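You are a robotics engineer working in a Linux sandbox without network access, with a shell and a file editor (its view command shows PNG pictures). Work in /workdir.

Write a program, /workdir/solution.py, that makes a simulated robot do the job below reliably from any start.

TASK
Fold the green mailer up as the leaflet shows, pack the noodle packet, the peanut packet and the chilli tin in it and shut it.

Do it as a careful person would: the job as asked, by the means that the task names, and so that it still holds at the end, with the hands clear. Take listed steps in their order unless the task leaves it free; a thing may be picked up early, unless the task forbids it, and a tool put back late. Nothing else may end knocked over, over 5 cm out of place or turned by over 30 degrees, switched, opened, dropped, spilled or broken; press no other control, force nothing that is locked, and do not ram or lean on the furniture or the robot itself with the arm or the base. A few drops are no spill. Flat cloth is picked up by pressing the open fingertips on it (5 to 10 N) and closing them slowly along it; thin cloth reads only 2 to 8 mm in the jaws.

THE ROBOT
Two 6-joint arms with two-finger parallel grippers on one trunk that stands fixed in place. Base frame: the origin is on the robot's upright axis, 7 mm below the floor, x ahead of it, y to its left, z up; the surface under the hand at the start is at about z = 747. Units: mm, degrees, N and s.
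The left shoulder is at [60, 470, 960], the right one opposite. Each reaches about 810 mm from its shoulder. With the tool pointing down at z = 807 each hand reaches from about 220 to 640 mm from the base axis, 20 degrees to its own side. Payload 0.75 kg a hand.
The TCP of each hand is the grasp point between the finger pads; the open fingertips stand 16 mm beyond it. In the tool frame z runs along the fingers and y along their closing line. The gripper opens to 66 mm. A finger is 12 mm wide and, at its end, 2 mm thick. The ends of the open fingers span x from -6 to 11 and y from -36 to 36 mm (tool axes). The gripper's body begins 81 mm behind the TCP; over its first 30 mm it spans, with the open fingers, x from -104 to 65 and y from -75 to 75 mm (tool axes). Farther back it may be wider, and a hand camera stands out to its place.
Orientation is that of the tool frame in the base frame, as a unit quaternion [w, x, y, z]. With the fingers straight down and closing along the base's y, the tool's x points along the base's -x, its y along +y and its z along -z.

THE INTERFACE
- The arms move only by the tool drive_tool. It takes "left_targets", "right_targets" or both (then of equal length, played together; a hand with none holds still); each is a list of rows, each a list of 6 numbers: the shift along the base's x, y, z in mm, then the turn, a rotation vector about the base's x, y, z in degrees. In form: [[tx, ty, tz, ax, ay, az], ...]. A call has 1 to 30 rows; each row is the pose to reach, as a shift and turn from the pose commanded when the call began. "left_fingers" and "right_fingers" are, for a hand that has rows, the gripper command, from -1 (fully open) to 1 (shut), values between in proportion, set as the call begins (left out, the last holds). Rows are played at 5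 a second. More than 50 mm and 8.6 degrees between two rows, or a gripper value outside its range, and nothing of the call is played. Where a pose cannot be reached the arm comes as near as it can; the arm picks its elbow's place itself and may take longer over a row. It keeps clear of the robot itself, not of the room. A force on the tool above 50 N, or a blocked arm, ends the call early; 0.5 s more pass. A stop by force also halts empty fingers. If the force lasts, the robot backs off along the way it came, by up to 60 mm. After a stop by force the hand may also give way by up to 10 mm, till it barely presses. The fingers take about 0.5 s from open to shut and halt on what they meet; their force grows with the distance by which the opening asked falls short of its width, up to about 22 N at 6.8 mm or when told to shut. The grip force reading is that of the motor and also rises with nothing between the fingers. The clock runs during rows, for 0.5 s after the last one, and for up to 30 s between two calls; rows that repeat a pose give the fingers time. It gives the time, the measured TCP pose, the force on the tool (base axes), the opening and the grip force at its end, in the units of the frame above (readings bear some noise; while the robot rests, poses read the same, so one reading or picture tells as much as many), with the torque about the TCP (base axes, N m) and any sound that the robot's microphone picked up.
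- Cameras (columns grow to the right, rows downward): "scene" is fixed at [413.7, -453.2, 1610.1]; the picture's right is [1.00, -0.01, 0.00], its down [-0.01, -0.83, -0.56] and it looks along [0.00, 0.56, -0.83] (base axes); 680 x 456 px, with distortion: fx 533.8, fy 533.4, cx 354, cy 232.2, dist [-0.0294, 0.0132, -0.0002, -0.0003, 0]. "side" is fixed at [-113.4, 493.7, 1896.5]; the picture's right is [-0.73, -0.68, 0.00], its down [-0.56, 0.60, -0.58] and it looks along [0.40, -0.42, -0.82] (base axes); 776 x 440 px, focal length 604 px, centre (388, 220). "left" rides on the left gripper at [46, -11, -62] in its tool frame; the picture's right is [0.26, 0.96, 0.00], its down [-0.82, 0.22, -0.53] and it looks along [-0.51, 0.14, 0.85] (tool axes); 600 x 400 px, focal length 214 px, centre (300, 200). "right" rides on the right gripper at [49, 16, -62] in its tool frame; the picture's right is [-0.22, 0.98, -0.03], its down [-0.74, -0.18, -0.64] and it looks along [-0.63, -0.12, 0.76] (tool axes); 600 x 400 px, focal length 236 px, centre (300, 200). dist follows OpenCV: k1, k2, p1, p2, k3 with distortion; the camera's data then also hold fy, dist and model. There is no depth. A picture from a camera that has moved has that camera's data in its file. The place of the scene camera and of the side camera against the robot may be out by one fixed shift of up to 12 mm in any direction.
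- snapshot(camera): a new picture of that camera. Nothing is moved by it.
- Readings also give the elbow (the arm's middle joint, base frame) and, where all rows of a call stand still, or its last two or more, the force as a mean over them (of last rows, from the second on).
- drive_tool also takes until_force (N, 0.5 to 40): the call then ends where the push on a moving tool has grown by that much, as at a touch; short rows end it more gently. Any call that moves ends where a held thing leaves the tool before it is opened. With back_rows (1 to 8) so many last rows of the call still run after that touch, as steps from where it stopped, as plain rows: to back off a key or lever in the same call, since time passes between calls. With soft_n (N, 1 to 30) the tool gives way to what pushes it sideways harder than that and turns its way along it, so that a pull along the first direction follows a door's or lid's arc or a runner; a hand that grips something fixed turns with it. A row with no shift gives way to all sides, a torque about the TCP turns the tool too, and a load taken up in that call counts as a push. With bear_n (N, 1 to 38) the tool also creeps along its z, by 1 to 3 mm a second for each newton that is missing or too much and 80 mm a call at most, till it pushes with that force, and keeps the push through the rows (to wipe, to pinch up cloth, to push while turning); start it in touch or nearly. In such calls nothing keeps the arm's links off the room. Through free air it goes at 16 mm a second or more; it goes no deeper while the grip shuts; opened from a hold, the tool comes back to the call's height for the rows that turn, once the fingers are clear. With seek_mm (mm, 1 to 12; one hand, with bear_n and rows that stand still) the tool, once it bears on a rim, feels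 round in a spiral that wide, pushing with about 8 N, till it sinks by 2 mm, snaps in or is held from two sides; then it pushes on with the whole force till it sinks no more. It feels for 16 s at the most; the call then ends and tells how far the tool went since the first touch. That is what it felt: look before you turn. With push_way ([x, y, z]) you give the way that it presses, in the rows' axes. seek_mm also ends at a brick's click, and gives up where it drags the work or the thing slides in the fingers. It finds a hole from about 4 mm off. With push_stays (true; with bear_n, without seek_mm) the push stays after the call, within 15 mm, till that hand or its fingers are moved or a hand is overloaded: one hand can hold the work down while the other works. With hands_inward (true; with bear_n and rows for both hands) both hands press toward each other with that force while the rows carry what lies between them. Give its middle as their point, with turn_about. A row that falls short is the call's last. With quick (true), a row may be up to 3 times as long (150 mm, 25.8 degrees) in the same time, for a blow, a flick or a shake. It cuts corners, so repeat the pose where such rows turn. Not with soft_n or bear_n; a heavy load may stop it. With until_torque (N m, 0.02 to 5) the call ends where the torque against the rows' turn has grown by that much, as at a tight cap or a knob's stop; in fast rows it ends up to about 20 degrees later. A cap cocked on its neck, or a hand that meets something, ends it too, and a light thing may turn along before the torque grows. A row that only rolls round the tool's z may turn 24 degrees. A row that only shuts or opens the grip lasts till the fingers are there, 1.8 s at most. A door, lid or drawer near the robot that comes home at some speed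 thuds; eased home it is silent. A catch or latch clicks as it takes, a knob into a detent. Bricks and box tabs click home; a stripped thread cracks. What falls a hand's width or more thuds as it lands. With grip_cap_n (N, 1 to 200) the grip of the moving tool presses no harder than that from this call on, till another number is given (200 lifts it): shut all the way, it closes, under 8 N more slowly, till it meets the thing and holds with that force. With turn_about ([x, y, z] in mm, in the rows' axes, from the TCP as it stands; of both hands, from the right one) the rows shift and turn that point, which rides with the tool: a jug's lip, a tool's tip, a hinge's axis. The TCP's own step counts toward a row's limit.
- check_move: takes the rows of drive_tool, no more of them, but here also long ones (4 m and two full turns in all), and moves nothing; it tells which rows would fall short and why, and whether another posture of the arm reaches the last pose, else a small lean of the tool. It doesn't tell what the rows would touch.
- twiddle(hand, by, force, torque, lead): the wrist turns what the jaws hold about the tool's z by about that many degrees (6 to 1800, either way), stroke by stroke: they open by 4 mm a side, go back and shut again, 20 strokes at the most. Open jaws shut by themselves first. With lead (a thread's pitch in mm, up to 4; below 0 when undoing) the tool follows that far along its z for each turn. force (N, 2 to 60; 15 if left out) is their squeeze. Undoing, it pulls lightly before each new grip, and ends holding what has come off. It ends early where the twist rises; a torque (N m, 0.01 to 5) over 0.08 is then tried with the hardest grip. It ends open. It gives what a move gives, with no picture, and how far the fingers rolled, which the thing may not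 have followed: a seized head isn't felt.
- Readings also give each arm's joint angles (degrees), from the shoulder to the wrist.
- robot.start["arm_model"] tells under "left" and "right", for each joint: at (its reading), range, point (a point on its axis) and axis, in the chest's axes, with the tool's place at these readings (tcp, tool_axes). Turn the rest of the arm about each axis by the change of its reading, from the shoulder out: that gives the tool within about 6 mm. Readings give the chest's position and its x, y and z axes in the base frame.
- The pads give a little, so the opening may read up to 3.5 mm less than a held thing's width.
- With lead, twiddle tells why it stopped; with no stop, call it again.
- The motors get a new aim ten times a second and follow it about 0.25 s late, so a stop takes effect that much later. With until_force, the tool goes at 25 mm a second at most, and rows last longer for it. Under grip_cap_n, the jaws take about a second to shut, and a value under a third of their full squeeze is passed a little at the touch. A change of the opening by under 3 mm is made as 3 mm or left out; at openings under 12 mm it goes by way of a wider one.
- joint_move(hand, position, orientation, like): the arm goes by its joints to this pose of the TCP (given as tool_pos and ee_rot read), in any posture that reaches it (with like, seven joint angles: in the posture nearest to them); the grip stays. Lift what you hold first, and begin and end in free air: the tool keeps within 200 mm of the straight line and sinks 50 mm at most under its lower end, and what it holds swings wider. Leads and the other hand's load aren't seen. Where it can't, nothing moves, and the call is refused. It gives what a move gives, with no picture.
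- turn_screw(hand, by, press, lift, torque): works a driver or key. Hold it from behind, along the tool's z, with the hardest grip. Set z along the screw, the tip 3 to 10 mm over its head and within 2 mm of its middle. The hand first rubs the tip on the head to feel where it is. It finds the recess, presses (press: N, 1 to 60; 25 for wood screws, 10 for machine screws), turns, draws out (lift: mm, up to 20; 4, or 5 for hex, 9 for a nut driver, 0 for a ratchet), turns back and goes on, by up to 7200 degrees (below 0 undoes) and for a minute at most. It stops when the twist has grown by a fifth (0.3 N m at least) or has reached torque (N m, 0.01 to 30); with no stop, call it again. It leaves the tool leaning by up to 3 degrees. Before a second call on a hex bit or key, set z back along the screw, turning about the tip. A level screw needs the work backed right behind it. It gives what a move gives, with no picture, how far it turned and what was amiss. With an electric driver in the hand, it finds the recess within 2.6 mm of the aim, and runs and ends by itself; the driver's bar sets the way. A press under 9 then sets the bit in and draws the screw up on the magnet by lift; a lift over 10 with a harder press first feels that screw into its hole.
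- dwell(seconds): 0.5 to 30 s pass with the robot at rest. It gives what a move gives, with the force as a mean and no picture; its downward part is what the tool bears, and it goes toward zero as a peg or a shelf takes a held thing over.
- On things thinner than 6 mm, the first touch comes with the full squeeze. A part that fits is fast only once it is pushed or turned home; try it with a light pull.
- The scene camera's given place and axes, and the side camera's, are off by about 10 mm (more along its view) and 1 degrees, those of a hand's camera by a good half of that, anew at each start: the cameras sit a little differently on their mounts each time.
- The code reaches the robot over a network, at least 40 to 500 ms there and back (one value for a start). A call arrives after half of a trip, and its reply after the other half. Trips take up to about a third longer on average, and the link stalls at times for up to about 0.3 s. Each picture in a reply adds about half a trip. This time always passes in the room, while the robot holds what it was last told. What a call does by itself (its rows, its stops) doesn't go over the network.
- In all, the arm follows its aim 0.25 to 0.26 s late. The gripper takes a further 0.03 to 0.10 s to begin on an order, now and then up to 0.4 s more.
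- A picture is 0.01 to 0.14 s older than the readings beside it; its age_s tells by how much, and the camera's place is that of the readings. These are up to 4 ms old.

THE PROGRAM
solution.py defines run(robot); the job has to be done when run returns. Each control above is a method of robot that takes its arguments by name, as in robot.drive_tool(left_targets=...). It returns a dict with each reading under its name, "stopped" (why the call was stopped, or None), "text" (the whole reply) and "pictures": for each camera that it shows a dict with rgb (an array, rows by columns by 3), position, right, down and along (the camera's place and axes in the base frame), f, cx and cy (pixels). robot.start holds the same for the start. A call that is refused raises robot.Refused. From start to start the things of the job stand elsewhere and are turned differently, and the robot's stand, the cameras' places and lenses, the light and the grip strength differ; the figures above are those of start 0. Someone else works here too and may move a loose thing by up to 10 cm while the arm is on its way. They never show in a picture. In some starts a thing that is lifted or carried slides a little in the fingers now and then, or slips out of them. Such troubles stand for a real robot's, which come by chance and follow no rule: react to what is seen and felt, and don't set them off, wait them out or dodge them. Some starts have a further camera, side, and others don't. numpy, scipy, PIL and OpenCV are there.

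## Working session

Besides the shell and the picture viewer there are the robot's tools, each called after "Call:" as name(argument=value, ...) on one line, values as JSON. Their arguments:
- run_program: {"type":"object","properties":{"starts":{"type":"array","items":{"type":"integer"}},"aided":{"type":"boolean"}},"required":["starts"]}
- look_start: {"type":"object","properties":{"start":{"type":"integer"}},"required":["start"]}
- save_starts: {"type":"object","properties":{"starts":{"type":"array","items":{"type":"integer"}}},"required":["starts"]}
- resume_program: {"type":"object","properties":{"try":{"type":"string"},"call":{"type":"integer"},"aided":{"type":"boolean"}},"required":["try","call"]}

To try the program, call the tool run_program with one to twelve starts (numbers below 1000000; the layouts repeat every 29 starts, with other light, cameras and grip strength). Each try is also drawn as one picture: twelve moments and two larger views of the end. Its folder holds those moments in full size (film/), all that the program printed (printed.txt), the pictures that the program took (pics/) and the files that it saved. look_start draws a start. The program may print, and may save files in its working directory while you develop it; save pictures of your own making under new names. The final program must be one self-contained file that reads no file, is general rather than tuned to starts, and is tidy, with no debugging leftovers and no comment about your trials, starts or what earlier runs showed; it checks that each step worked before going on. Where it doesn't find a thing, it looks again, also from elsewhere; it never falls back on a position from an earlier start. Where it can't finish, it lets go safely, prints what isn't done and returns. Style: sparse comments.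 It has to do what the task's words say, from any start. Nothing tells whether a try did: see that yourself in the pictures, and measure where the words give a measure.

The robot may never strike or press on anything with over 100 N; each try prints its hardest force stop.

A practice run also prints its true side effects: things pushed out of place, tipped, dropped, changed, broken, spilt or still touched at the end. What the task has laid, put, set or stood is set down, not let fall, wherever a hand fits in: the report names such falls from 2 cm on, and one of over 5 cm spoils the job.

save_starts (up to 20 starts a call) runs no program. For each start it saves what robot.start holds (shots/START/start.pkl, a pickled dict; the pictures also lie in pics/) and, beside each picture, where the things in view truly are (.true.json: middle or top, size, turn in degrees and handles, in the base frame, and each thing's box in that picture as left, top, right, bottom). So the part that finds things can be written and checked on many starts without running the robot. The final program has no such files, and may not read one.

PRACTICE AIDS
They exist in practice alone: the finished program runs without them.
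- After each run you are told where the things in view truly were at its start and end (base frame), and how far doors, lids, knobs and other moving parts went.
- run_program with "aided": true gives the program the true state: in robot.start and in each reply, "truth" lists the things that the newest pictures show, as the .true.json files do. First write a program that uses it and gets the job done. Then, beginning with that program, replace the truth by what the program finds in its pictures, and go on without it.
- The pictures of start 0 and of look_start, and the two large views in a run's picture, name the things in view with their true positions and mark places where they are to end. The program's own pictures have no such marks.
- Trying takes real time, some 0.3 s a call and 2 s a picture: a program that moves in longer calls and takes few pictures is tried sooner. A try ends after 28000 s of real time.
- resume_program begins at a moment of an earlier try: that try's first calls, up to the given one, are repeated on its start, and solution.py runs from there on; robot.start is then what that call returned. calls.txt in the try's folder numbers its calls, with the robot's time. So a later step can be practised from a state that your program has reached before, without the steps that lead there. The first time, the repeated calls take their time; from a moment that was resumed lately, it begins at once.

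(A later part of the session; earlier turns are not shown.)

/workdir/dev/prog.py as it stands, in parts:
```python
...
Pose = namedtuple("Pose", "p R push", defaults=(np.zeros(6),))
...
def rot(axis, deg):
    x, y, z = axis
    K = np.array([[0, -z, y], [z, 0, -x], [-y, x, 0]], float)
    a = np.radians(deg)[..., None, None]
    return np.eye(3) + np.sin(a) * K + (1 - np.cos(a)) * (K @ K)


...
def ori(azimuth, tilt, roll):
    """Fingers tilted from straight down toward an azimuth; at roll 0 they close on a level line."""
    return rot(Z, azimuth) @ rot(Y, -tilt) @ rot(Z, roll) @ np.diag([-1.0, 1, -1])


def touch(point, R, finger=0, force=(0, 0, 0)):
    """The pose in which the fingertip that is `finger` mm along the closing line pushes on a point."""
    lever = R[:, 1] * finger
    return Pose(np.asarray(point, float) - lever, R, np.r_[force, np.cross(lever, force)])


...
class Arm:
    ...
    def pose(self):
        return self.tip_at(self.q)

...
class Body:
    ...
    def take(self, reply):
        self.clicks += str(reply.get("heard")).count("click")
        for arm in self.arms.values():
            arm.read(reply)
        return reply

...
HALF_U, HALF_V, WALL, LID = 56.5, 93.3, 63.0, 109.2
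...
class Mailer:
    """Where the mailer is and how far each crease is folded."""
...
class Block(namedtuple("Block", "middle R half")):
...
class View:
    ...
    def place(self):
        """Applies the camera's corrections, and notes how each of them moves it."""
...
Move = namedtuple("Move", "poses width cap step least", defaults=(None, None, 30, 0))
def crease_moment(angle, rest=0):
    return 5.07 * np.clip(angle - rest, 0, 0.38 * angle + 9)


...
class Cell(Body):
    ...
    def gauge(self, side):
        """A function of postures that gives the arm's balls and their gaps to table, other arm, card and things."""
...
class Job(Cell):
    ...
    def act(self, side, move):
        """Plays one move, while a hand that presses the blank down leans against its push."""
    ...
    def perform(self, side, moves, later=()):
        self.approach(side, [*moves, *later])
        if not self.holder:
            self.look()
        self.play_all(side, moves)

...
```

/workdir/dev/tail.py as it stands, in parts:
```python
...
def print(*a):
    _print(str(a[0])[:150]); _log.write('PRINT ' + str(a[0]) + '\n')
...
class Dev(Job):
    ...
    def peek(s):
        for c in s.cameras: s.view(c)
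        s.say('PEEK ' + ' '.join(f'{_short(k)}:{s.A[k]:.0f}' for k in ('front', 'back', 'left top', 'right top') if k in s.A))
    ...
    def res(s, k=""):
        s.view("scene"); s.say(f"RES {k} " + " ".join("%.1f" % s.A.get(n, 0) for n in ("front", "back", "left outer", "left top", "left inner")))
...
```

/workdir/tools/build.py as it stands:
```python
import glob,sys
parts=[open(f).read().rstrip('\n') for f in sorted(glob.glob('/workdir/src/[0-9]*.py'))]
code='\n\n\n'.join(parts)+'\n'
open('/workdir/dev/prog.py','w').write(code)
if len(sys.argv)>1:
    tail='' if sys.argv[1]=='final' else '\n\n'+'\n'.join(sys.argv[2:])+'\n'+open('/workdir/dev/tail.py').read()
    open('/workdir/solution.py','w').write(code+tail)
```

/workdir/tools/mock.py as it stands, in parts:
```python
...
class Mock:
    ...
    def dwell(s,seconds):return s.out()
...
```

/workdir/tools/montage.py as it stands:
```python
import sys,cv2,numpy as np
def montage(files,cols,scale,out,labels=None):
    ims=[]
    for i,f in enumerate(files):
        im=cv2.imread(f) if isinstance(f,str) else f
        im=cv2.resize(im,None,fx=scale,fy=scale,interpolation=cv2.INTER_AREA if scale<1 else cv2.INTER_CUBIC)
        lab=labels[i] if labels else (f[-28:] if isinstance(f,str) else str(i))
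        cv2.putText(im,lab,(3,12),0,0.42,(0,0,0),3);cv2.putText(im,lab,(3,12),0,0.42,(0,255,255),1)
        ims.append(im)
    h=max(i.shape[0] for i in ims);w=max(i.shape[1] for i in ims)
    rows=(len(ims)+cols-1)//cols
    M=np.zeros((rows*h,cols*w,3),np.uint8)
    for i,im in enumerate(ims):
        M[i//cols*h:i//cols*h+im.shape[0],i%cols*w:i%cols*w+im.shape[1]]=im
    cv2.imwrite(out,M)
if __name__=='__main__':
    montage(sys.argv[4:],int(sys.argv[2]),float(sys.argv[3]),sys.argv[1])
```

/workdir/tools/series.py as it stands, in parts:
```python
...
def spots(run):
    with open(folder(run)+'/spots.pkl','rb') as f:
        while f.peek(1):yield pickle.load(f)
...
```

```bash
cd /workdir && cat dev/tail.py; cat tools/log.py; cat tools/dry.py; cat tools/mock.py; ls tries | tail -5; ls
```

```text
import glob as _glob, pickle as _pickle, time as _time, traceback as _tb, sys as _sys
np.set_printoptions(precision=0, suppress=True, linewidth=200)
_NAMES = {'front wall': 'front', 'back wall': 'back', 'lid': 'lid', 'tuck flap': 'tuck'}
for _a in SIGN:
    for _k, _v in {'outer wall': 'outer', 'wall top': 'top', 'inner wall': 'inner', 'front ear': 'front ear', 'back ear': 'back ear', 'lid wing': 'wing'}.items():
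        _NAMES[_a + ' ' + _k] = _a + ' ' + _v
_short = lambda k: k.replace('left ', 'L').replace('right ', 'R').replace('front ear', 'fe').replace('back ear', 'be')
_i = lambda v: ','.join('%.0f' % x for x in np.ravel(v)).replace('-0,', '0,')
_log = open('log.txt', 'w', buffering=1)
_print = print
def print(*a):
    _print(str(a[0])[:150]); _log.write('PRINT ' + str(a[0]) + '\n')
def _pack(o):
    if isinstance(o, Block): return ('Block', tuple(o))
    if isinstance(o, Pose): return ('Pose', tuple(o))
    if isinstance(o, Mailer): return ('Mailer', o.state.copy())
    if isinstance(o, dict): return ('dict', {k: _pack(v) for k, v in o.items()})
    return ('', _pickle.loads(_pickle.dumps(o)))
def _unpack(t):
    k, v = t
    return Block(*v) if k == 'Block' else Pose(*v) if k == 'Pose' else Mailer(v) if k == 'Mailer' else {a: _unpack(b) for a, b in v.items()} if k == 'dict' else v
class Dev(Job):
    n0 = 0; t = 0; M = None; bias = np.zeros(4)
    def __init__(s, robot):
        s.A = {}; s.shown = {}; s.things = {}; s.saved = []
        super().__init__(robot); s.truth(robot.start)
    def n(s): return s.robot._n - 1 + s.n0
    def truth(s, r):
        s.t = r.get('time_s', s.t)
        for t in r.get('truth') or []:
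            if t['name'] == 'green mailer': s.M = np.r_[t['centre'], (t['yaw'] + 270) % 360 - 180, t['tilt']]
            elif t['name'][13:] in _NAMES and 'now' in t: s.A[_NAMES[t['name'][13:]]] = t['now']
            elif 'mailer' not in t['name']: s.things[t['name']] = np.r_[t['centre'], t.get('yaw', 0), t.get('tilt', 0)]
    def news(s):
        o = ''
        for k, v in [('M', s.M), *s.A.items(), *s.things.items()]:
            if v is not None and np.abs(v - s.shown.get(k, 0)).max() >= 2: s.shown[k] = v; o += f' {_short(k)}={_i(v)}'
        return o
    def say(s, text):
        _log.write(f'#{s.n()} {s.t:.0f}s {text}{s.news()}\n')
        if s.mailer and text[0] not in '!?':
            with open('spots.pkl', 'ab') as f: _pickle.dump((s.n(), s.dump()), f)
    def peek(s):
        for c in s.cameras: s.view(c)
        s.say('PEEK ' + ' '.join(f'{_short(k)}:{s.A[k]:.0f}' for k in ('front', 'back', 'left top', 'right top') if k in s.A))
    def take(s, r):
        s.truth(r); super().take(r)
        if r.get('heard') or r.get('stopped'): s.say(f"! {r.get('heard') or ''} {r.get('stopped') or ''}")
        odd = [l for l in r['text'].split('\n') if not re.match(r'(left_|right_|time_s|chest|truth|heard|stops so far|\w+ joints allow|$)', l)]
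        if odd and not r.get('stopped'): s.say('? ' + ' / '.join(odd)[:400])
        return r
    def view(s, name):
        r = s.robot.snapshot(camera=name); s.truth(r); v = View(s.cameras[name], r['pictures'][name])
        if globals().get('KEEP', 1):
            d = dict(r['pictures'][name]); d['rgb'] = cv2.imencode('.png', np.asarray(d['rgb'], np.uint8))[1]
            with open('views.pkl', 'ab') as f:
                _pickle.dump(dict(n=s.n(), name=name, data=d, q={h: a.q for h, a in s.arms.items()}, w={h: a.width for h, a in s.arms.items()}, fix={k: c.fix.copy() for k, c in s.cameras.items()}, cast=s.cameras[name].cast,
                                  state=s.mailer and s.mailer.state.copy(), M=s.M, A=dict(s.A), things=dict(s.things)), f)
        return v
    def hand(s, h):
        a = s.arms[h]; p = s.mailer.from_base(a.pose()).p; R = rot(Z, -s.mailer['yaw'])
        return f"{h[0]}({_i(p)}) e({_i(p - s.mailer.from_base(a.aim()).p)}) L({_i(R @ a.load())}) w{a.width:.0f}"
    def res(s, k=""):
        s.view("scene"); s.say(f"RES {k} " + " ".join("%.1f" % s.A.get(n, 0) for n in ("front", "back", "left outer", "left top", "left inner")))
    def act(s, side, move):
        try: return super().act(side, move)
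        finally: s.say('  ' + s.hand(side))
    def travel(s, side, goal, *a, **k):
        n = s.n(); super().travel(side, goal, *a, **k); s.say(f'  go{s.n() - n} ' + s.hand(side))
    def look(s, *c, **k):
        b = s.mailer.state[:4].copy(); r = super().look(*c, **k); m = s.mailer.state[:4]
        s.say(f"look ({_i(m)}) d({_i(m - b)})" + (f" err({_i(m - s.M[:4] - s.bias)})" if s.M is not None else '') + ''.join(f" {_short(k)}:{s.mailer[k]:.0f}/{s.A.get(k, np.nan):.0f}" for k in c)); return r
    def crease(s, fold, *a, **k): s.say(f'CREASE {fold.name}'); return super().crease(fold, *a, **k)
    def best_place(s, *a, **k):
        r = super().best_place(*a, **k); r is None or s.say(f'PLACE ({_i(r)})'); return r
    def calibrate(s):
        super().calibrate()
        if s.M is not None: s.bias = s.mailer.state[:4] - s.M[:4]
        s.say('CAL bias ' + ' '.join('%.1f' % x for x in s.bias) + ''.join(f"\n   {k} " + ' '.join('%.1f' % x for x in c.fix[0 if c.arm else 6:]) for k, c in s.cameras.items()))
    def dump(s):
        own = {k: _pack(v) for k, v in s.__dict__.items() if k not in ('robot', 'arms', 'cameras', 'saved', 'n0', 'first')}
        return own, {h: {k: _pack(v) for k, v in a.__dict__.items() if k not in ('chain', 'offset')} for h, a in s.arms.items()}, {k: {a: _pack(b) for a, b in c.__dict__.items() if a != 'arm'} for k, c in s.cameras.items()}
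    def load(s, d):
        s.__dict__.update({k: _unpack(v) for k, v in d[0].items()})
        for h, a in s.arms.items(): a.__dict__.update({k: _unpack(v) for k, v in d[1][h].items()})
        for k, c in s.cameras.items():
            c.fix[:] = d[2][k]['fix'][1]; c.__dict__.update({a: _unpack(b) for a, b in d[2][k].items() if a != 'fix'})
        for v in s.first.values(): v.place()
def run(robot):
    t0 = _time.time(); marks = {}; first = 0; resume = globals().get('RESUME')
    if resume:
        start, marks = _pickle.load(open(_glob.glob(f'/workdir/runs/{resume[0]}{"" if "_" in resume[0] else "_*"}/marks.pkl')[0], 'rb'))
        now, robot.start, first = robot.start, start, resume[1]
    job = Dev(robot)
    if resume:
        if len(resume) > 2:
            with open(_glob.glob(f'/workdir/runs/{resume[0]}{"" if "_" in resume[0] else "_*"}/spots.pkl')[0], 'rb') as f:
                while f.peek(1):
                    spot = _pickle.load(f)
                    if spot[0] == resume[2]: marks[first] = spot
        job.load(marks[first][1]); job.n0 = marks[first][0] - job.n()
        if not isinstance(job.table, tuple): job.table = (np.array([-900, 900]), np.full(2, job.table[:, 0].min() - 5))
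        if 'push' not in job.__dict__ and job.holder: job.push = job.arms[job.holder].push
        marks = {k: v for k, v in marks.items() if k <= first}
    try:
        for i, (name, step) in list(enumerate(job.steps()))[first:globals().get('LAST', 99) + 1]:
            marks[i] = job.n(), job.dump(); _pickle.dump((robot.start, marks), open('marks.pkl', 'wb'))
            job.say(f'STEP {i} {name}'); globals().get('TRY', lambda j: step())(job)
            if 'TRY' in globals(): break
        marks[i + 1] = job.n(), job.dump(); _pickle.dump((robot.start, marks), open('marks.pkl', 'wb'))
    except Stuck as e: print(f'STUCK step {i}: {e}')
    except Exception: _log.write(_tb.format_exc()); _print(_tb.format_exc()[-500:])
    print(f"marks {' '.join(f'{k}:{v[0]}' for k, v in marks.items())} sim {job.t:.0f} real {_time.time() - t0:.0f}")
"""tools/log.py RUN [from] [to] [level]: level 0 = headings, prints and crease looks; 1 = + lines with truth news; 2 = all"""
import sys,glob,re
a=sys.argv[1:]+[None]*3
for d in sorted(glob.glob(f'/workdir/runs/{a[0]}' + ('' if '_' in a[0] else '_*'))):
    lo,hi,lv=int(a[1] or 0),int(a[2] or 9999),int(a[3] or 0);n=0;out=[]
    for l in open(d+'/log.txt'):
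        m=re.match(r'#(\d+) \d+s +(.*)',l)
        if m:n=int(m[1]);l=m[2]
        l=l.strip()
        if not lo<=n<=hi:continue
        e=re.search(r'err\((.*?)\)',l);bad=e and max(abs(float(x)) for x in e[1].split(','))>2
        if lv==0:
            if l.startswith('look'):
                k=re.findall(r'\S+:\S+/\S+',l)
                if k or bad:out.append(f"#{n} "+' '.join(k+[e[0]]*bool(bad)))
            elif l.startswith(('PRINT','!','RES')) or not m and not l.startswith(('scene','side','left','right')):out.append(f'#{n} '+l[:130])
        elif lv==2 or '=' in l or bad or l[0].isupper() or l[0]=='!' or ':' in l or not m:
            out.append(f'{n} '+re.sub(r' (d|err)\(-?[01],-?[01],-?[01],-?[01]\)','',l)[:170])
    print(d.split('/')[-1],(' | ' if lv==0 else '\n').join(out))
"""kinematic dry run of the whole job on saved starts"""
import os;os.environ['OMP_NUM_THREADS']=os.environ['OPENBLAS_NUM_THREADS']='1'
import sys,pickle,time,traceback;sys.path[:0]=['/workdir/tools','/workdir/dev']
import prog
from prog import *
np.set_printoptions(precision=0,suppress=True,linewidth=200)
class Mock:
    class Refused(Exception):pass
    def __init__(s,st):s.start=st
def why(s,tasks,lim=9):
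    o=[]
    for i,(h,mv) in enumerate(tasks):
        a=s.arms[h];q,room=a.ease(*s.mailer.to_base(key_poses(mv))[:2]);q=q[room.argmax()];m,r=a.balls(q,mv[0].width)
        if room.max()<lim:
            L=np.minimum(q-a.chain.low,a.chain.high-q).min(0);o.append(f"{i}:{'j%d'%L.argmin() if L.min()<=room.max()+6 else 'far'}{room.max():.0f}")
        for k,b in s.blocks.items():
            g=(b.distance(m)-r).min()
            if g<lim:o.append(f'{i}:{k[:4]}{g:.0f}')
    for k in('leaflet','board'):
        g=s.blocks[k].distance(s.mailer.cloud()).min()
        if g<lim:o.append(f'card:{k[:4]}{g:.0f}')
    return ' '.join(o)
class Dry(Job):
    t=0;hops=0
    def swing(s,side,q,push=np.zeros(6)):
        a=s.arms[side];s.t+=1.2+np.abs(q-a.q).max()/100;s.hops+=1;a.q=q;a.rest()
    def play(s,paths,widths=None,cap=None):
        s.t+=len(s.rows(paths))*.2+.8;s.clicks+=2
        for h,p in paths.items():
            a=s.arms[h];a.q_aim,a.q_cmd,a.lead,a.push=a.commands(p)[-1];a.q=a.q_aim
        for h,w in (widths or {}).items():s.arms[h].width=58 if cap and cap<5 else max(w,9)
    def look(s,*k):s.looks=getattr(s,'looks',0)+1;return []
    def calibrate(s):
        s.first_sight(list(s.first.values()));s.park('left');s.park('right')
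        s.survey()
    def nudge(s,place):
        b=s.mailer.state[:4].copy();r=super().nudge(place);m=s.mailer.state
        s.k+=1 if r else .1;m[:4]+=s.rng.normal(size=4)*[1,1,0,.4]*(1.5+.08*apart(m[:4],b))*r;return r
    def make_room(s,*t,**k):
        b=s.mailer.state[:4].copy();s.k=0;super().make_room(*t,**k);m=s.mailer.state;w=why(s,t,5)
        s.out.append((f"{s.k:g}>{m[0]:.0f},{m[1]:.0f},{m[3]:.0f}" if (b!=m[:4]).any() or s.k else '-')+(f'({w})' if w else ''))
    def pack(s):pass
def one(n):
    j=Dry(Mock(pickle.load(open(f'/workdir/shots/{n}/start.pkl','rb'))));j.out=[];t0=time.time();prog.print=lambda *a:j.out.append('<'+str(a[0])[:70]+'>')
    try:
        for name,f in j.steps():f()
    except Stuck as e:j.out.append(f'STUCK {name}: {e}')
    return f"{n} "+' '.join(j.out)+f" | {j.t:.0f}s {j.hops}h cpu{time.time()-t0:.0f}"
if __name__=='__main__':
    from multiprocessing import Pool
    N=[int(a) for a in sys.argv[1:]] or range(29)
    for r in Pool(2).imap(one,N):print(r,flush=True)
import sys;sys.path.insert(0,'/workdir/dev')
from kin import *
import pickle,runpy,copy,io,contextlib
x=np.load('/workdir/runs/004_start0/cal.npy');CAL={'left':x[4:10],'right':x[16:22]};TABLE=747.4+x[2]
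class Mock:
    class Refused(Exception):pass
    def __init__(s,st):
        s.start=st;s.r=dict(st);s.ch={h:Chain(st,h) for h in('left','right')};s.q={h:s.ch[h].at.copy() for h in s.ch};s._n=0
        import motion;motion.STIFFNESS*=1e3;s.arms={h:motion.Arm(st,h) for h in s.ch};s.qr={h:s.q[h].copy() for h in s.ch}
        for h in s.ch:s.q[h]=s.q[h]-s.arms[h].sag(s.q[h])
    def to(s,h,p,R,near=None):
        q,m=s.ch[h].ik(p,R,s.q[h] if near is None else near)
        if m<0:print('LIMIT',s._n,h,q.round(),file=sys.stderr)
        if near is None and np.abs(q-s.q[h]).max()>25:print('FAST',s._n,h,s.q[h].round(),q.round(),file=sys.stderr)
        s.q[h]=q;a=s.arms[h];c=q+a.sag(q);q0=s.qr[h];q1=np.clip(s.qr[h],c-a.friction,c+a.friction)
        for k in(np.linspace(0,1,10)[1:] if near is not None else[1]):s.qr[h]=q0+(q1-q0)*k;s.look(h)
    def look(s,h):
        import geo
        P={g:s.arms[g].tip_at(s.qr[g]+CAL[g]) for g in s.ch};w={g:s.r[g+'_width'] for g in s.ch}
        V=np.vstack([p[0] for k,p in geo.parts(w[h],h).items() if k[0]!='f'])@P[h][1].T+P[h][0];C=geo.cloud(P[h],w[h],h)
        for k,d in(('table',V[:,2].min()-TABLE),('platform',np.maximum(C[:,0]-183,C[:,2]-839).min()),('hands',geo.apart(P['left'],w['left'],P['right'],w['right'])-10)):
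            if d<s.worst.get((s._n,h,k),0):s.worst[s._n,h,k]=round(d)
    worst={}
    def out(s):
        s._n+=1
        for h in s.ch:
            p,R=s.ch[h].fk(s.qr[h]);s.r[h+'_tool_pos']=p.tolist();s.r[h+'_ee_rot']=to_quat(R);s.r[h+'_joint angles']=np.insert(s.qr[h],2,0).tolist()
        return dict(s.r)
    def joint_move(s,hand,position,orientation,like=None):
        s.to(hand,np.array(position),from_quat(orientation),np.array(like)[JOINTS]);return s.out()
    def drive_tool(s,**k):
        rows={}
        for h in s.ch:
            if h+'_targets' in k:
                p,R=s.ch[h].fk(s.q[h]);assert len(k[h+'_targets'])<=30
                rows[h]=[(h,p+r[:3],expm(r[3:])@R) for r in k[h+'_targets']]
                if h+'_fingers' in k:s.r[h+'_width']=33*(1-k[h+'_fingers'])
        for both in zip(*rows.values()):
            for r in both:s.to(*r)
        return s.out()
    def snapshot(s,camera):return s.out()
    def dwell(s,seconds):return s.out()
if __name__=='__main__':
    import os;os.chdir('/tmp')
    st,_=pickle.load(open('/workdir/runs/004_start0/log.pkl','rb'))
    m=Mock(st)
    with contextlib.redirect_stdout(io.StringIO()): runpy.run_path('/workdir/solution.py')['run'](m)
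    print('ok',m._n,*(f'#{n}{h[0]}.{k}:{d}' for (n,h,k),d in m.worst.items()))
dev
mk
pics
runs
shots
solution.py
src
start0
tools
viewls: cannot access 'tries': No such file or directory
```

```bash
cd /workdir && python3 tools/log.py 122 150 400 2 | cut -c1-150
```

```text
122_start12 150 STEP 3 folding the ears in
150 CREASE right back ear
152 go2 r(82,-164,20) e(-1,2,1) L(2,0,-2) w33
153 r(92,-135,11) e(9,-15,2) L(-2,5,-1) w0 Rbe=-18
154 r(30,-66,18) e(-1,-2,-1) L(-3,-1,0) w0 Rbe=136
155 r(36,-165,30) e(-1,0,1) L(-1,-1,3) w0 Rbe=75
156 go1 r(36,-241,287) e(-1,1,-0) L(-1,-1,0) w0
159 look (374,-158,748,3) Rbe:72/75
159 CREASE right front ear
160 go1 r(-96,-121,79) e(0,-1,-1) L(2,3,-6) w0
161 r(-82,-121,9) e(0,-1,-0) L(0,0,2) w0 Rfe=7
162 r(-28,-66,17) e(2,-2,0) L(-2,-1,2) w0 front=74 Rfe=134
163 r(-36,-165,28) e(0,0,0) L(-1,-1,-1) w0 Rfe=74
164 go1 r(38,-197,248) e(0,0,-1) L(1,1,-3) w0
167 look (374,-159,748,3) Rfe:72/74
167 CREASE right back ear
168 go1 r(63,-149,46) e(-1,1,1) L(1,0,-0) w0
169 r(65,-75,45) e(1,-1,0) L(-1,0,1) w40 back=73 Rbe=126
170 r(58,-74,46) e(2,0,1) L(-2,-1,1) w4 back=88 Rbe=172
171 r(51,-150,47) e(-1,0,1) L(-1,0,-1) w48 Rbe=92
175 look (374,-159,748,3)
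175 CREASE right front ear
180 go5 r(-62,-149,45) e(0,1,0) L(-1,-2,2) w48 back=78
181 r(-60,-75,47) e(2,-1,1) L(0,1,-1) w40 Rfe=122
182 r(-56,-75,45) e(0,-1,0) L(-1,0,2) w4 front=89 Rfe=172
183 r(-53,-149,46) e(0,1,0) L(0,-2,2) w48 Rfe=93
187 look (374,-158,748,3)
187 CREASE left back ear
187 PLACE (398,-175,748,10)
188 l(19,112,6) e(0,-1,1) L(-1,1,1) w40
189 l(19,111,30) e(0,-1,-1) L(-1,2,1) w40
191 go2 l(-6,598,213) e(0,0,1) L(-3,1,2) w40 front=76
194 go3 r(-73,-116,69) e(0,1,-1) L(-1,-1,4) w48
195 !  stopped in row 11 (right hand): the force on the tool passed its limit at 57 N (the readings are from after the stop); the commanded pose is no
195 r(-69,-117,3) e(0,0,0) L(0,0,0) w0
195 PRINT folding the left back ear: stopped in row 11 (right hand): the force on the tool passed its limit at 57 N (the readings are from after the s
196 l(-7,600,267) e(1,0,-1) L(-2,0,2) w66
198 go2 l(-214,103,292) e(-3,0,0) L(1,-4,-1) w66
201 look (375,-159,748,3) d(1,-2,0,0) Lbe:-14/-14
201 PLACE (407,-180,748,13)
203 go2 r(-73,-128,70) e(0,0,-0) L(-4,-3,5) w0
204 !  stopped in row 11 (right hand): the force on the tool passed its limit at 59 N (the readings are from after the stop); the commanded pose is no
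204 r(-65,-128,2) e(0,0,0) L(0,0,0) w0
204 PRINT folding the left back ear: stopped in row 11 (right hand): the force on the tool passed its limit at 59 N (the readings are from after the s
205 l(-252,110,332) e(-2,3,2) L(0,2,1) w66
206 go1 l(-220,109,290) e(-1,-1,-1) L(0,0,0) w66
209 look (375,-159,748,3) Lbe:-14/-14
209 PLACE (421,-181,748,18)
210 go1 r(-72,-122,71) e(1,0,1) L(-1,0,0) w0
211 !  stopped in row 11 (right hand): the force on the tool passed its limit at 58 N (the readings are from after the stop); the commanded pose is no
211 r(-63,-123,3) e(0,0,0) L(0,0,0) w0
211 PRINT folding the left back ear: stopped in row 11 (right hand): the force on the tool passed its limit at 58 N (the readings are from after the s
212 l(-262,115,316) e(-5,-1,-6) L(1,0,1) w66
213 go1 l(-244,130,280) e(1,-1,-0) L(0,0,1) w66
216 look (375,-160,748,3) Lbe:-14/-14
216 PLACE (384,-174,748,6)
217 go1 r(-49,-278,211) e(-1,1,-1) L(0,0,2) w0
218 go1 l(-38,240,69) e(0,0,-1) L(-2,3,4) w66
219 l(-49,223,68) e(-1,1,-2) L(0,0,1) w0 M=374,-176,747,6,0
222 look (377,-175,748,6) d(2,0,0,0)
223 go1 r(10,-90,84) e(0,0,-1) L(1,0,2) w0
227 look (378,-175,748,6)
228 r(8,-89,14) e(-1,1,-1) L(7,3,2) w36
229 r(9,-90,6) e(0,0,1) L(9,4,-7) w2 M=378,-176,748,6,0 back=85 Rfe=90 Rbe=89
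230 r(9,-90,5) e(0,0,-1) L(-15,-7,-16) w2
234 look (382,-175,748,6) d(4,1,0,-0)
236 go2 l(79,164,24) e(-1,-1,2) L(0,1,0) w0
237 l(96,128,17) e(15,8,4) L(-1,-3,-3) w0 Lbe=-29
238 l(27,64,14) e(0,0,1) L(2,-4,-2) w0 Lbe=138
239 l(35,164,25) e(1,-1,-0) L(2,-4,-3) w0 Lbe=76
242 go3 l(-222,153,314) e(-1,1,0) L(0,3,2) w0
245 look (382,-176,748,6) err(0,-2,-1,-0) Lbe:73/76
245 CREASE left front ear
247 go2 l(-96,122,81) e(0,1,1) L(-1,2,-1) w0
248 l(-86,119,12) e(-4,-1,3) L(3,-6,-3) w0 front=79 Lfe=2
249 l(-25,66,18) e(5,2,2) L(-1,-1,0) w0 front=74 Lfe=130
250 l(-36,164,27) e(0,-1,-0) L(-4,9,3) w0 Lfe=72
252 go2 l(-188,29,253) e(-1,0,1) L(0,5,1) w0
255 look (382,-175,748,6) Lfe:71/72
255 CREASE left back ear
259 go4 l(52,150,47) e(-1,0,2) L(-1,2,-2) w0
260 l(52,74,47) e(-1,0,2) L(2,-3,-1) w40 Lbe=124
261 l(59,74,46) e(3,0,1) L(-4,8,4) w4 Lbe=172
262 l(53,150,45) e(0,0,-0) L(-1,2,0) w48 Lbe=92
262 PRINT folding the left back ear: the mailer does not look as it should
267 l(56,192,69) e(1,0,0) L(0,-1,-2) w66
268 r(5,-90,5) e(0,0,0) L(-3,-1,-21) w2
271 go3 l(-203,64,242) e(0,0,1) L(0,-2,-1) w66
274 look (382,-175,748,6) Lbe:87/92
277 go3 l(53,150,48) e(-1,0,2) L(-1,2,1) w66
278 l(53,74,48) e(-1,0,2) L(2,-3,1) w40 Lbe=125
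279 l(59,74,48) e(3,0,3) L(0,-2,-1) w4 Lbe=172
280 l(53,149,46) e(1,-1,0) L(-1,2,0) w48 Lbe=97
280 PRINT folding the left back ear: the mailer does not look as it should
285 l(55,191,70) e(1,-1,-0) L(-1,1,0) w66
286 r(6,-90,5) e(0,0,-0) L(0,0,-22) w2
289 go3 l(-180,54,229) e(-1,1,1) L(1,-3,-1) w66
292 look (381,-175,748,6) Lbe:88/97
295 go3 l(54,150,47) e(0,0,2) L(1,-2,-3) w66
296 l(53,73,48) e(0,-1,3) L(2,-4,-1) w40 Lbe=127
297 l(59,74,48) e(2,0,3) L(-6,12,3) w4 Lbe=172
298 l(53,150,45) e(1,0,-1) L(-1,2,0) w48 Lbe=100
298 PRINT folding the left back ear: the mailer does not look as it should
303 l(55,192,68) e(0,-1,-0) L(-1,2,0) w66
304 r(6,-90,5) e(0,0,-0) L(0,0,-22) w2
307 go3 l(-211,43,234) e(-1,0,2) L(0,-1,1) w66
310 look (381,-175,748,6) Lbe:95/100
313 go3 l(54,150,47) e(0,0,1) L(1,-2,-1) w66
314 l(53,74,47) e(-1,0,2) L(4,-8,-1) w40 Lbe=126
315 l(59,74,47) e(3,0,2) L(-2,3,1) w4 M=376,-176,748,7,0 Lbe=172
316 l(54,150,46) e(2,0,-0) L(0,1,0) w48 Lbe=102
316 PRINT folding the left back ear: the mailer does not look as it should
321 l(55,191,70) e(0,-1,0) L(-1,2,0) w66
322 r(6,-90,5) e(0,0,-0) L(0,0,-22) w2
324 go2 l(-268,64,286) e(-2,0,1) L(0,3,1) w66
327 look (381,-175,748,7) Lbe:87/101
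327 PRINT STUCK step 3: the left back ear does not stay folded
327 PRINT marks 0:0 1:48 2:97 3:150 sim 478 real 409
```

```bash
cd /workdir && ls runs/122_start12 runs/122_start12/film; grep -n "" runs/122_start12/calls.txt | sed -n '190,200p' | cut -c1-900; grep "^#195" runs/122_start12/log.txt | cut -c1-600
```

```text
runs/122_start12:
calls.txt
film
film.png
log.txt
marks.pkl
pics
printed.txt
solution.py
spots.pkl
views.pkl

runs/122_start12/film:
00_221s.png
01_237s.png
02_261s.png
03_279s.png
04_310s.png
05_328s.png
06_356s.png
07_378s.png
08_404s.png
09_429s.png
10_469s.png
11_479s.png
190:190 284.8 s joint_move
191:191 286.4 s joint_move
192:192 288.6 s joint_move
193:193 291.2 s joint_move
194:194 292.5 s joint_move
195:195 295.2 s drive_tool
196:196 296.2 s drive_tool
197:197 297.9 s joint_move
198:198 299.5 s joint_move
199:199 299.6 s snapshot
200:200 299.8 s snapshot
#195 295s !  stopped in row 11 (right hand): the force on the tool passed its limit at 57 N (the readings are from after the stop); the commanded pose is now the measured one
#195 295s   r(-69,-117,3) e(0,0,0) L(0,0,0) w0
```

```bash
cd /workdir && cat > tools/spot.py <<'E'
"""load(RUN, n) -> Dev-like Job at that spot (offline)"""
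import sys,glob,pickle;sys.path[:0]=['/workdir/dev']
import prog
from prog import *
np.set_printoptions(precision=1,suppress=True,linewidth=200)
class Mock:
    class Refused(Exception):pass
    def __init__(s,st):s.start=st
def _unpack(t):
    k, v = t
    return Block(*v) if k == 'Block' else Pose(*v) if k == 'Pose' else Mailer(v) if k == 'Mailer' else {a: _unpack(b) for a, b in v.items()} if k == 'dict' else v
def load(run,n,cls=None):
    d=glob.glob(f'/workdir/runs/{run}'+('' if '_' in run else '_*'))[0]
    st,marks=pickle.load(open(d+'/marks.pkl','rb'));sp=None
    with open(d+'/spots.pkl','rb') as f:
        while f.peek(1):
            x=pickle.load(f)
            if x[0]<=n:sp=x
    s=(cls or Job)(Mock(st));d=sp[1]
    s.__dict__.update({k: _unpack(v) for k, v in d[0].items()})
    for h, a in s.arms.items(): a.__dict__.update({k: _unpack(v) for k, v in d[1][h].items()})
    for k, c in s.cameras.items():
        c.fix[:] = d[2][k]['fix'][1]; c.__dict__.update({a: _unpack(b) for a, b in d[2][k].items() if a != 'fix'})
    for v in s.first.values(): v.place()
    return s
E
python3 tools/build.py; python3 - <<'E'
import sys;sys.path.insert(0,'tools')
from spot import *
for n in (194,195,203,204,210,211,218):
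    j=load('122',n);a=j.arms['right' if n<218 else 'left']
    P=a.pose();print(n,a.q,P.p,'z',P.R[:,2],'x',P.R[:,0], a.offset if n==194 else '')
    m,g=j.gauge(a.side)(a.q,0);print('   ',g.min(0),g.argmin(0))
E
```

```text
194 [ 39.5  -0.6 153.7  -4.9  -7.7   1.3] [ 306.7 -277.4  817.2] z [ 0.5  0.4 -0.8] x [-0.6 -0.5 -0.6] [-1.7 -0.5  0.4  4.2 -1.1 -0.5]
    [ 38.1 618.5  23.7  23.2 400.2 417.4] [10 30  0 37 10 24]
195 [ 38.9  19.7 153.4  -5.  -28.1   0.4] [ 310.6 -277.6  750.6] z [ 0.5  0.4 -0.8] x [-0.6 -0.5 -0.6] 
    [-28.5 631.   20.9  11.5 388.7 401.7] [ 0 30  4 29 10 24]
203 [ 37.6  -0.3 143.5  -4.3  17.8   0.4] [ 308.1 -290.5  817.7] z [ 0.3  0.2 -0.9] x [-0.8 -0.6 -0.3] 
    [ 39.2 202.   33.9  46.3 396.7 412.5] [ 0 43  0 37 30 24]
204 [ 36.8  15.9 143.2  -2.7   2.9  -3. ] [ 315.8 -290.   749.4] z [ 0.3  0.2 -0.9] x [-0.8 -0.6 -0.3] 
    [-29.1 205.6  14.5  35.7 357.9 388.7] [ 0 41  6 29 30 30]
210 [ 38.4  -1.3 154.4  -3.2  -8.   -0.6] [ 308.9 -285.   818.5] z [ 0.5  0.4 -0.8] x [-0.6 -0.5 -0.6] 
    [ 39.4 216.4  29.7  24.3 398.4 422.9] [ 0 24  0 37 10 24]
211 [ 35.7  19.7 153.1  -9.  -27.9   1.8] [ 318.1 -285.   750.9] z [ 0.5  0.4 -0.8] x [-0.6 -0.5 -0.6] 
    [-28.3 226.7  24.1  19.2 381.2 407.9] [10 41  4 29 10 24]
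218 [56.3 33.2 86.1 -0.8 61.1 -2. ] [325.4  78.4 816.8] z [ 0. -0. -1.] x [-0.6  0.8 -0. ] 
    [ 38.5 350.8  65.8  96.6 349.2  74.4] [ 0 31 30 25 24  0]
```

```bash
cd /workdir && ls shots/12 shots/12/pics; python3 - <<'E'
import json,glob
d=json.load(open(glob.glob('shots/12/pics/*scene.true.json')[0]))
for t in (d if isinstance(d,list) else d['things']):
    if 'left' in t['name'] and 'ear' not in t['name'] or 'right' in t['name']:continue
    print(json.dumps(t)[:330])
E
python3 tools/log.py 106 97 150 1 | cut -c1-130; python3 tools/log.py 103 70 97 1 | cut -c1-130
```

```text
shots/12:
pics
start.pkl

shots/12/pics:
000_left.json
000_left.png
000_left.true.json
000_right.json
000_right.png
000_right.true.json
000_scene.json
000_scene.png
000_scene.true.json
000_side.json
000_side.png
000_side.true.json
{"name": "green mailer", "centre": [331.0, -129.0, 747.0], "size": [186.0, 113.0, 3.0], "yaw": -90.0, "tilt": 0, "foot_top_z": [746.0, 749.0], "box": [382, 173, 471, 241]}
{"name": "noodle packet", "centre": [297.0, 224.0, 764.0], "size": [94.0, 41.0, 19.0], "yaw": 72.0, "tilt": 0, "foot_top_z": [754.0, 773.0], "box": [350, 309, 417, 373]}
{"name": "green mailer inside", "top": [335.0, -129.0, 749.0], "size": [142.0, 86.0], "yaw": -90.0}
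{"name": "peanut packet", "centre": [385.0, 182.0, 763.0], "size": [63.0, 42.0, 17.0], "yaw": -5.0, "tilt": 0, "foot_top_z": [754.0, 771.0], "box": [309, 283, 362, 323]}
{"name": "chilli tin", "centre": [452.0, 210.0, 763.0], "size": [46.0, 46.0, 17.0], "yaw": -78.0, "tilt": 0, "foot_top_z": [754.0, 771.0], "box": [267, 288, 300, 320]}
{"name": "green mailer front wall", "centre": [243.0, -129.0, 747.0], "moves": "turns", "axis": [0.0, 1.0, 0.0], "pivot": [274.0, -129.0, 747.0], "now": 0.0, "shut_open": [90.0, 0.0], "box": [448, 185, 503, 250]}
{"name": "green mailer back wall", "centre": [419.0, -128.0, 747.0], "moves": "turns", "axis": [0.0, -1.0, 0.0], "pivot": [387.0, -128.0, 747.0], "now": -0.0, "shut_open": [90.0, 0.0], "box": [348, 168, 412, 226]}
{"name": "small goods board", "centre": [379.0, 206.0, 750.0], "size": [141.0, 289.0, 8.0], "yaw": -99.0, "tilt": 0, "foot_top_z": [746.0, 754.0], "box": [223, 260, 446, 399]}
{"name": "green mailer left front ear", "centre": [244.0, -14.0, 747.0], "handles": [[248.0, 6.0, 747.0]], "moves": "turns", "axis": [1.0, 0.0, 0.0], "pivot": [242.0, -39.0, 747.0], "now": -0.0, "shut_open": [90.0, 0.0], "box": [442, 240, 484, 266]}
{"name": "green mailer left back ear", "centre": [417.0, -13.0, 747.0], "handles": [[413.0, 6.0, 747.0]], "moves": "turns", "axis": [1.0, 0.0, 0.0], "pivot": [419.0, -38.0, 747.0], "now": 0.0, "shut_open": [90.0, 0.0], "box": [346, 217, 381, 243]}
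106_start12 97 STEP 2 raising the front wall
97 CREASE front
97 PLACE (379,-170,748,4)
101 l(-35,192,68) e(1,1,-2) L(-1,0,2) w0 M=340,-171,747,6,0
105 go1 l(57,607,213) e(0,-1,1) L(2,0,-3) w0 back=77
109 r(-102,-119,71) e(-2,2,1) L(2,-1,-2) w0 M=352,-161,748,7,0
116 l(-37,180,68) e(-1,0,-2) L(-1,2,3) w0 M=363,-161,747,2,0 back=75
122 r(-120,-84,70) e(-1,0,-0) L(0,-1,3) w0 M=370,-160,748,3,0
140 r(-90,29,5) e(-2,-1,-2) L(6,3,-1) w57 front=2
143 r(-80,29,45) e(-2,-1,-2) L(8,4,2) w54 front=37
144 r(-51,28,54) e(1,-2,0) L(6,2,-0) w41 front=74
145 r(-6,29,36) e(1,-1,-0) L(6,2,-6) w33 front=142 Lfe=-26 Rfe=-11
146 r(-59,29,94) e(1,-1,-1) L(-2,-1,2) w33 front=78 Lfe=-10 Rfe=-1
150 look (374,-159,748,3) front:77/78
150 STEP 3 folding the ears in
150 CREASE right back ear
103_start12 73 look (337,-126,748,2) d(2,2,0,1) back:43/42
73 CREASE back
91 r(-22,-74,25) e(-3,2,-0) L(-5,0,-20) w66 Lbe=-33 Rbe=-33 Rwing=-1
92 r(51,-167,91) e(0,0,-0) L(-1,0,-0) w66 Lbe=-14 Rbe=-14 Rwing=4
94 go2 r(23,-150,212) e(0,0,-1) L(2,1,-2) w66 back=80
97 look (337,-127,748,2) back:80/80
97 STEP 2 raising the front wall
97 CREASE front
97 PLACE (370,-173,748,2)
```

```bash
cd /workdir && cat > dev/t.py <<'E'
def TRY(j):
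    def face(angle, share=1.0, up=0, extra=0):
        wall, R = rot(V, angle), ori(0, np.interp(angle, (75, 140), (16, 24)), 90)
        return touch(wall @ [-45, 30, -2] - HALF_U * U + up * Z, R, 17, wall[:, 2] * (extra + share * crease_moment(angle) / 45))
    j.act("right", Move([face(a) for a in [*np.linspace(74, 134, 10)] + [141] * 4], 34)); j.res()
    for top, extra in ((150, 4), (160, 8), (168, 14)):
        j.act("right", Move([face(top - 8, extra=extra / 2)] + [face(top, extra=extra)] * 10)); j.peek()
        j.act("right", Move([face(a, max(0, a / 80 - 1)) for a in np.linspace(top - 6, 72, 10)])); j.res()
        j.take(j.robot.dwell(seconds=15)); j.res()
        j.act("right", Move([face(a, a / 80 - 1) for a in np.linspace(84, 140, 6)]))
E
python3 tools/build.py dev "RESUME=('106',2,144)" "$(cat dev/t.py)"
```

```text
(no output)
```

Call:
resume_program(try="106_start12", call=144, aided=true)

```text
start 12: the program crashed; ended at 212 s after 0 calls; force stops 0; side effects: kit box front is still touched; kit box left side is still touched; picture: runs/123_start12/film.png
truly, at the start (base frame, mm): green mailer middle [331.0, -129.0, 747.0], turned -90.0 degrees; noodle packet middle [297.0, 224.0, 764.0], turned 72.0 degrees; green mailer inside top [335.0, -129.0, 749.0], turned -90.0 degrees; peanut packet middle [385.0, 182.0, 763.0], turned -5.0 degrees; chilli tin middle [452.0, 210.0, 763.0], turned -78.0 degrees; green mailer front wall middle [243.0, -129.0, 747.0], turned to 0.0 degrees (shut 90.0, open 0.0); green mailer back wall middle [419.0, -128.0, 747.0], turned to -0.0 degrees (shut 90.0, open 0.0); small goods board middle [379.0, 206.0, 750.0], turned -99.0 degrees; green mailer left outer wall middle [330.0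, -4.0, 747.0], turned to -0.0 degrees (shut 90.0, open 0.0); green mailer left front ear middle [244.0, -14.0, 747.0], turned to -0.0 degrees (shut 90.0, open 0.0); green mailer left back ear middle [417.0, -13.0, 747.0], turned to 0.0 degrees (shut 90.0, open 0.0); green mailer left wall top middle [330.0, 31.0, 747.0], turned to 0.0 degrees (shut 90.0, open 0.0); green mailer right outer wall middle [331.0, -254.0, 747.0], turned to -0.0 degrees (shut 90.0, open 0.0); green mailer right front ear middle [245.0, -244.0, 747.0], turned to -0.0 degrees (shut 90.0, open 0.0); green mailer right back ear middle [418.0, -243.0, 747.0], turned to 0.0 degrees (shut 90.0, open 0.0); green mailer left inner wall middle [330.0, 66.0, 747.0], turned to 0.0 degrees (shut 90.0, open 0.0)
truly, at the end (base frame, mm): green mailer middle [370.0, -160.0, 748.0], turned -87.0 degrees; noodle packet middle [297.0, 224.0, 764.0], turned 72.0 degrees; green mailer inside top [374.0, -160.0, 749.0], turned -87.0 degrees; peanut packet middle [385.0, 182.0, 763.0], turned -5.0 degrees; chilli tin middle [452.0, 210.0, 763.0], turned -78.0 degrees; green mailer left outer wall middle [364.0, -35.0, 747.0], turned to -0.0 degrees (shut 90.0, open 0.0); green mailer left wall top middle [363.0, 0.0, 747.0], turned to 0.3 degrees (shut 90.0, open 0.0); green mailer front wall middle [306.0, -163.0, 778.0], turned to 75.2 degrees (shut 90.0, open 0.0); green mailer left back ear middle [435.0, -43.0, 775.0], turned to -13.5 degrees (shut 90.0, open 0.0); green mailer left inner wall middle [361.0, 34.0, 748.0], turned to 0.0 degrees (shut 90.0, open 0.0); green mailer left front ear middle [301.0, -48.0, 777.0], turned to 1.1 degrees (shut 90.0, open 0.0); green mailer left lid wing middle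 [452.0, -51.0, 862.0], turned to 0.0 degrees (shut 90.0, open 0.0); green mailer back wall middle [435.0, -157.0, 778.0], turned to 75.0 degrees (shut 90.0, open 0.0); green mailer right front ear middle [311.0, -278.0, 777.0], turned to 0.1 degrees (shut 90.0, open 0.0); green mailer lid middle [457.0, -156.0, 861.0], turned to -0.3 degrees (shut 90.0, open 0.0); green mailer right outer wall middle [376.0, -285.0, 748.0], turned to 0.0 degrees (shut 90.0, open 0.0)
truly, parts that move: green mailer front wall turns from 90 (shut) to 0 (open) degrees: 0 at the start, -0.2 to 75.2 on the way, 75.2 at the end; green mailer back wall turns from 90 (shut) to 0 (open) degrees: -0 at the start, -0 to 92.4 on the way, 75 at the end; green mailer left outer wall turns from 90 (shut) to 0 (open) degrees: -0 at the start, -0.1 to 0.4 on the way, -0 at the end; green mailer left front ear turns from 90 (shut) to 0 (open) degrees: -0 at the start, -0 to 1.1 on the way, 1.1 at the end; green mailer left back ear turns from 90 (shut) to 0 (open) degrees: 0 at the start, -32.6 to 0 on the way, -13.5 at the end; green mailer left wall top turns from 90 (shut) to 0 (open) degrees: 0 at the start, 0 to 0.9 on the way, 0.3 at the end; green mailer right outer wall turns from 90 (shut) to 0 (open) degrees: -0 at the start, -0 to -0 on the way, 0 at the end; green mailer right front ear turns from 90 (shut) to 0 (open) degrees: -0 at the start, -0 to 0.1 on the way, 0.1 at the end
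Traceback (most recent call last):
  File "solution.py", line 1633, in run
    with open(_glob.glob(f'/workdir/runs/{resume[0]}{"" if "_" in resume[0] else "_*"}/spots.pkl')[0], 'rb') as f:
              ~~~~~~~~~~~~~~~~~~~~~~~~~~~~~~~~~~~~~~~~~~~~~~~~~~~~~~~~~~~~~~~~~~~~~~~~~~~~~~~~~~~~^^^
IndexError: list index out of range
```

```bash
cd /workdir && python3 tools/log.py 123 0 400 2 | cut -c1-150
```

```text
123_start12 
```

```bash
cd /workdir && cat > dev/t.py <<'E'
def TRY(j):
    def face(angle, share=1.0, up=0, extra=0):
        wall, R = rot(V, angle), ori(0, np.interp(angle, (75, 140), (16, 24)), 90)
        return touch(wall @ [-45, 30, -2] - HALF_U * U + up * Z, R, 17, wall[:, 2] * (extra + share * crease_moment(angle) / 45))
    j.perform("right", [Move([face(66, 0, 50)] * 3 + [face(66, 0)], 34), Move([face(a, a / 80 - 1) for a in np.linspace(84, 140, 6)])]); j.res()
    for top, extra in ((150, 4), (160, 8), (168, 14)):
        j.act("right", Move([face(top - 8, extra=extra / 2)] + [face(top, extra=extra)] * 10)); j.peek()
        j.act("right", Move([face(a, max(0, a / 80 - 1)) for a in np.linspace(top - 6, 72, 10)])); j.res()
        j.take(j.robot.dwell(seconds=15)); j.res()
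        j.act("right", Move([face(a, a / 80 - 1) for a in np.linspace(84, 140, 6)]))
E
python3 tools/build.py dev "RESUME=('106',3)" "$(cat dev/t.py)"
```

```text
(no output)
```

Call:
resume_program(try="106_start12", call=150, aided=true)

```text
start 12: the program ran to its end; ended at 298 s after 34 calls; force stops 0; side effects: kit box front is still touched; kit box left side is still touched; picture: runs/124_start12/film.png
truly, at the start (base frame, mm): green mailer middle [331.0, -129.0, 747.0], turned -90.0 degrees; noodle packet middle [297.0, 224.0, 764.0], turned 72.0 degrees; green mailer inside top [335.0, -129.0, 749.0], turned -90.0 degrees; peanut packet middle [385.0, 182.0, 763.0], turned -5.0 degrees; chilli tin middle [452.0, 210.0, 763.0], turned -78.0 degrees; green mailer front wall middle [243.0, -129.0, 747.0], turned to 0.0 degrees (shut 90.0, open 0.0); green mailer back wall middle [419.0, -128.0, 747.0], turned to -0.0 degrees (shut 90.0, open 0.0); small goods board middle [379.0, 206.0, 750.0], turned -99.0 degrees; green mailer left outer wall middle [330.0, -4.0, 747.0], turned to -0.0 degrees (shut 90.0, open 0.0); green mailer left front ear middle [244.0, -14.0, 747.0], turned to -0.0 degrees (shut 90.0, open 0.0); green mailer left back ear middle [417.0, -13.0, 747.0], turned to 0.0 degrees (shut 90.0, open 0.0); green mailer left wall top middle [330.0, 31.0, 747.0], turned to 0.0 degrees (shut 90.0, open 0.0); green mailer right outer wall middle [331.0, -254.0, 747.0], turned to -0.0 degrees (shut 90.0, open 0.0); green mailer right front ear middle [245.0, -244.0, 747.0], turned to -0.0 degrees (shut 90.0, open 0.0); green mailer right back ear middle [418.0, -243.0, 747.0], turned to 0.0 degrees (shut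 90.0, open 0.0); green mailer left inner wall middle [330.0, 66.0, 747.0], turned to 0.0 degrees (shut 90.0, open 0.0)
truly, at the end (base frame, mm): green mailer middle [370.0, -160.0, 747.0], turned -87.0 degrees; noodle packet middle [297.0, 224.0, 764.0], turned 72.0 degrees; green mailer inside top [374.0, -160.0, 749.0], turned -87.0 degrees; peanut packet middle [385.0, 182.0, 763.0], turned -5.0 degrees; chilli tin middle [452.0, 210.0, 763.0], turned -78.0 degrees; green mailer left outer wall middle [364.0, -35.0, 747.0], turned to -0.0 degrees (shut 90.0, open 0.0); green mailer front wall middle [338.0, -162.0, 767.0], turned to 141.9 degrees (shut 90.0, open 0.0); green mailer left wall top middle [363.0, 0.0, 747.0], turned to 0.3 degrees (shut 90.0, open 0.0); green mailer left back ear middle [435.0, -43.0, 775.0], turned to -13.5 degrees (shut 90.0, open 0.0); green mailer left front ear middle [322.0, -54.0, 780.0], turned to -43.0 degrees (shut 90.0, open 0.0); green mailer left inner wall middle [361.0, 34.0, 748.0], turned to 0.0 degrees (shut 90.0, open 0.0); green mailer back wall middle [435.0, -157.0, 778.0], turned to 75.0 degrees (shut 90.0, open 0.0); green mailer left lid wing middle [453.0, -51.0, 862.0], turned to 0.0 degrees (shut 90.0, open 0.0); green mailer lid middle [457.0, -156.0, 861.0], turned to -0.3 degrees (shut 90.0, open 0.0); green mailer right front ear middle [332.0, -270.0, 780.0], turned to -43.0 degrees (shut 90.0, open 0.0); green mailer right outer wall middle [376.0, -285.0, 748.0], turned to -0.0 degrees (shut 90.0, open 0.0)
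truly, parts that move: green mailer front wall turns from 90 (shut) to 0 (open) degrees: 0 at the start, 0 to 163.7 on the way, 141.9 at the end; green mailer back wall turns from 90 (shut) to 0 (open) degrees: -0 at the start, -0 to 75 on the way, 75 at the end; green mailer left outer wall turns from 90 (shut) to 0 (open) degrees: -0 at the start, -0 to -0 on the way, -0 at the end; green mailer left front ear turns from 90 (shut) to 0 (open) degrees: -0 at the start, -78.8 to -0 on the way, -43 at the end; green mailer left back ear turns from 90 (shut) to 0 (open) degrees: 0 at the start, -13.5 to 0 on the way, -13.5 at the end; green mailer left wall top turns from 90 (shut) to 0 (open) degrees: 0 at the start, 0 to 0.3 on the way, 0.3 at the end; green mailer right outer wall turns from 90 (shut) to 0 (open) degrees: -0 at the start, -0 to -0 on the way, -0 at the end; green mailer right front ear turns from 90 (shut) to 0 (open) degrees: -0 at the start, -78.8 to -0 on the way, -43 at the end
marks 0:0 1:48 2:97 3:150 4:184 sim 298 real 97
```

```bash
cd /workdir && python3 tools/log.py 124 0 400 2 | cut -c1-150
```

```text
124_start12 150 STEP 3 folding the ears in
151 go1 r(-60,30,95) e(1,0,0) L(-1,0,-3) w33
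152 r(-61,30,45) e(-1,0,-0) L(0,0,0) w33
153 r(-9,29,37) e(-1,-1,-0) L(6,2,-3) w33 front=138 Lfe=-20 Rfe=-3
154 RES  138.6 75.0 -0.0 0.3 0.0
155 r(-3,29,29) e(0,-1,-2) L(4,-1,-10) w33 front=152 Lfe=-43 Rfe=-43
159 PEEK front:153 back:75 Ltop:0 Rtop:0 Lfe=-46
160 r(-55,30,47) e(1,0,-0) L(-1,-1,4) w33 front=87 Lfe=-20
161 RES  87.0 75.0 -0.0 0.3 0.0 Rfe=-20
163 RES  87.0 75.0 -0.0 0.3 0.0
164 r(-7,30,36) e(1,0,-1) L(2,-1,-2) w33 front=142 Lfe=-26
165 r(1,30,23) e(0,0,-1) L(8,3,-19) w33 front=162 Lfe=-77 Rfe=-77
169 PEEK front:162 back:75 Ltop:0 Rtop:0
170 r(-55,30,47) e(1,0,-0) L(1,2,-3) w33 front=94 Lfe=-39 Rfe=-39
171 RES  93.6 75.0 -0.0 0.3 0.0
173 RES  93.6 75.0 -0.0 0.3 0.0
174 r(-6,29,35) e(2,-1,-2) L(1,-2,3) w33 front=144
175 r(2,28,22) e(-1,-2,4) L(9,4,-30) w34 front=164 Lfe=-79 Rfe=-79
179 PEEK front:164 back:75 Ltop:0 Rtop:0
180 r(-55,30,47) e(1,0,0) L(-3,-3,2) w35 front=97 Lfe=-43 Rfe=-43
181 RES  96.6 75.0 -0.0 0.3 0.0
183 RES  96.6 75.0 -0.0 0.3 0.0
184 r(-7,28,35) e(1,-2,-2) L(1,-2,2) w35 front=142
184 PRINT marks 0:0 1:48 2:97 3:150 4:184 sim 298 real 97
```

```bash
cd /workdir && python3 tools/views.py 122 263 264 265 266
```

```text
(no output)
```

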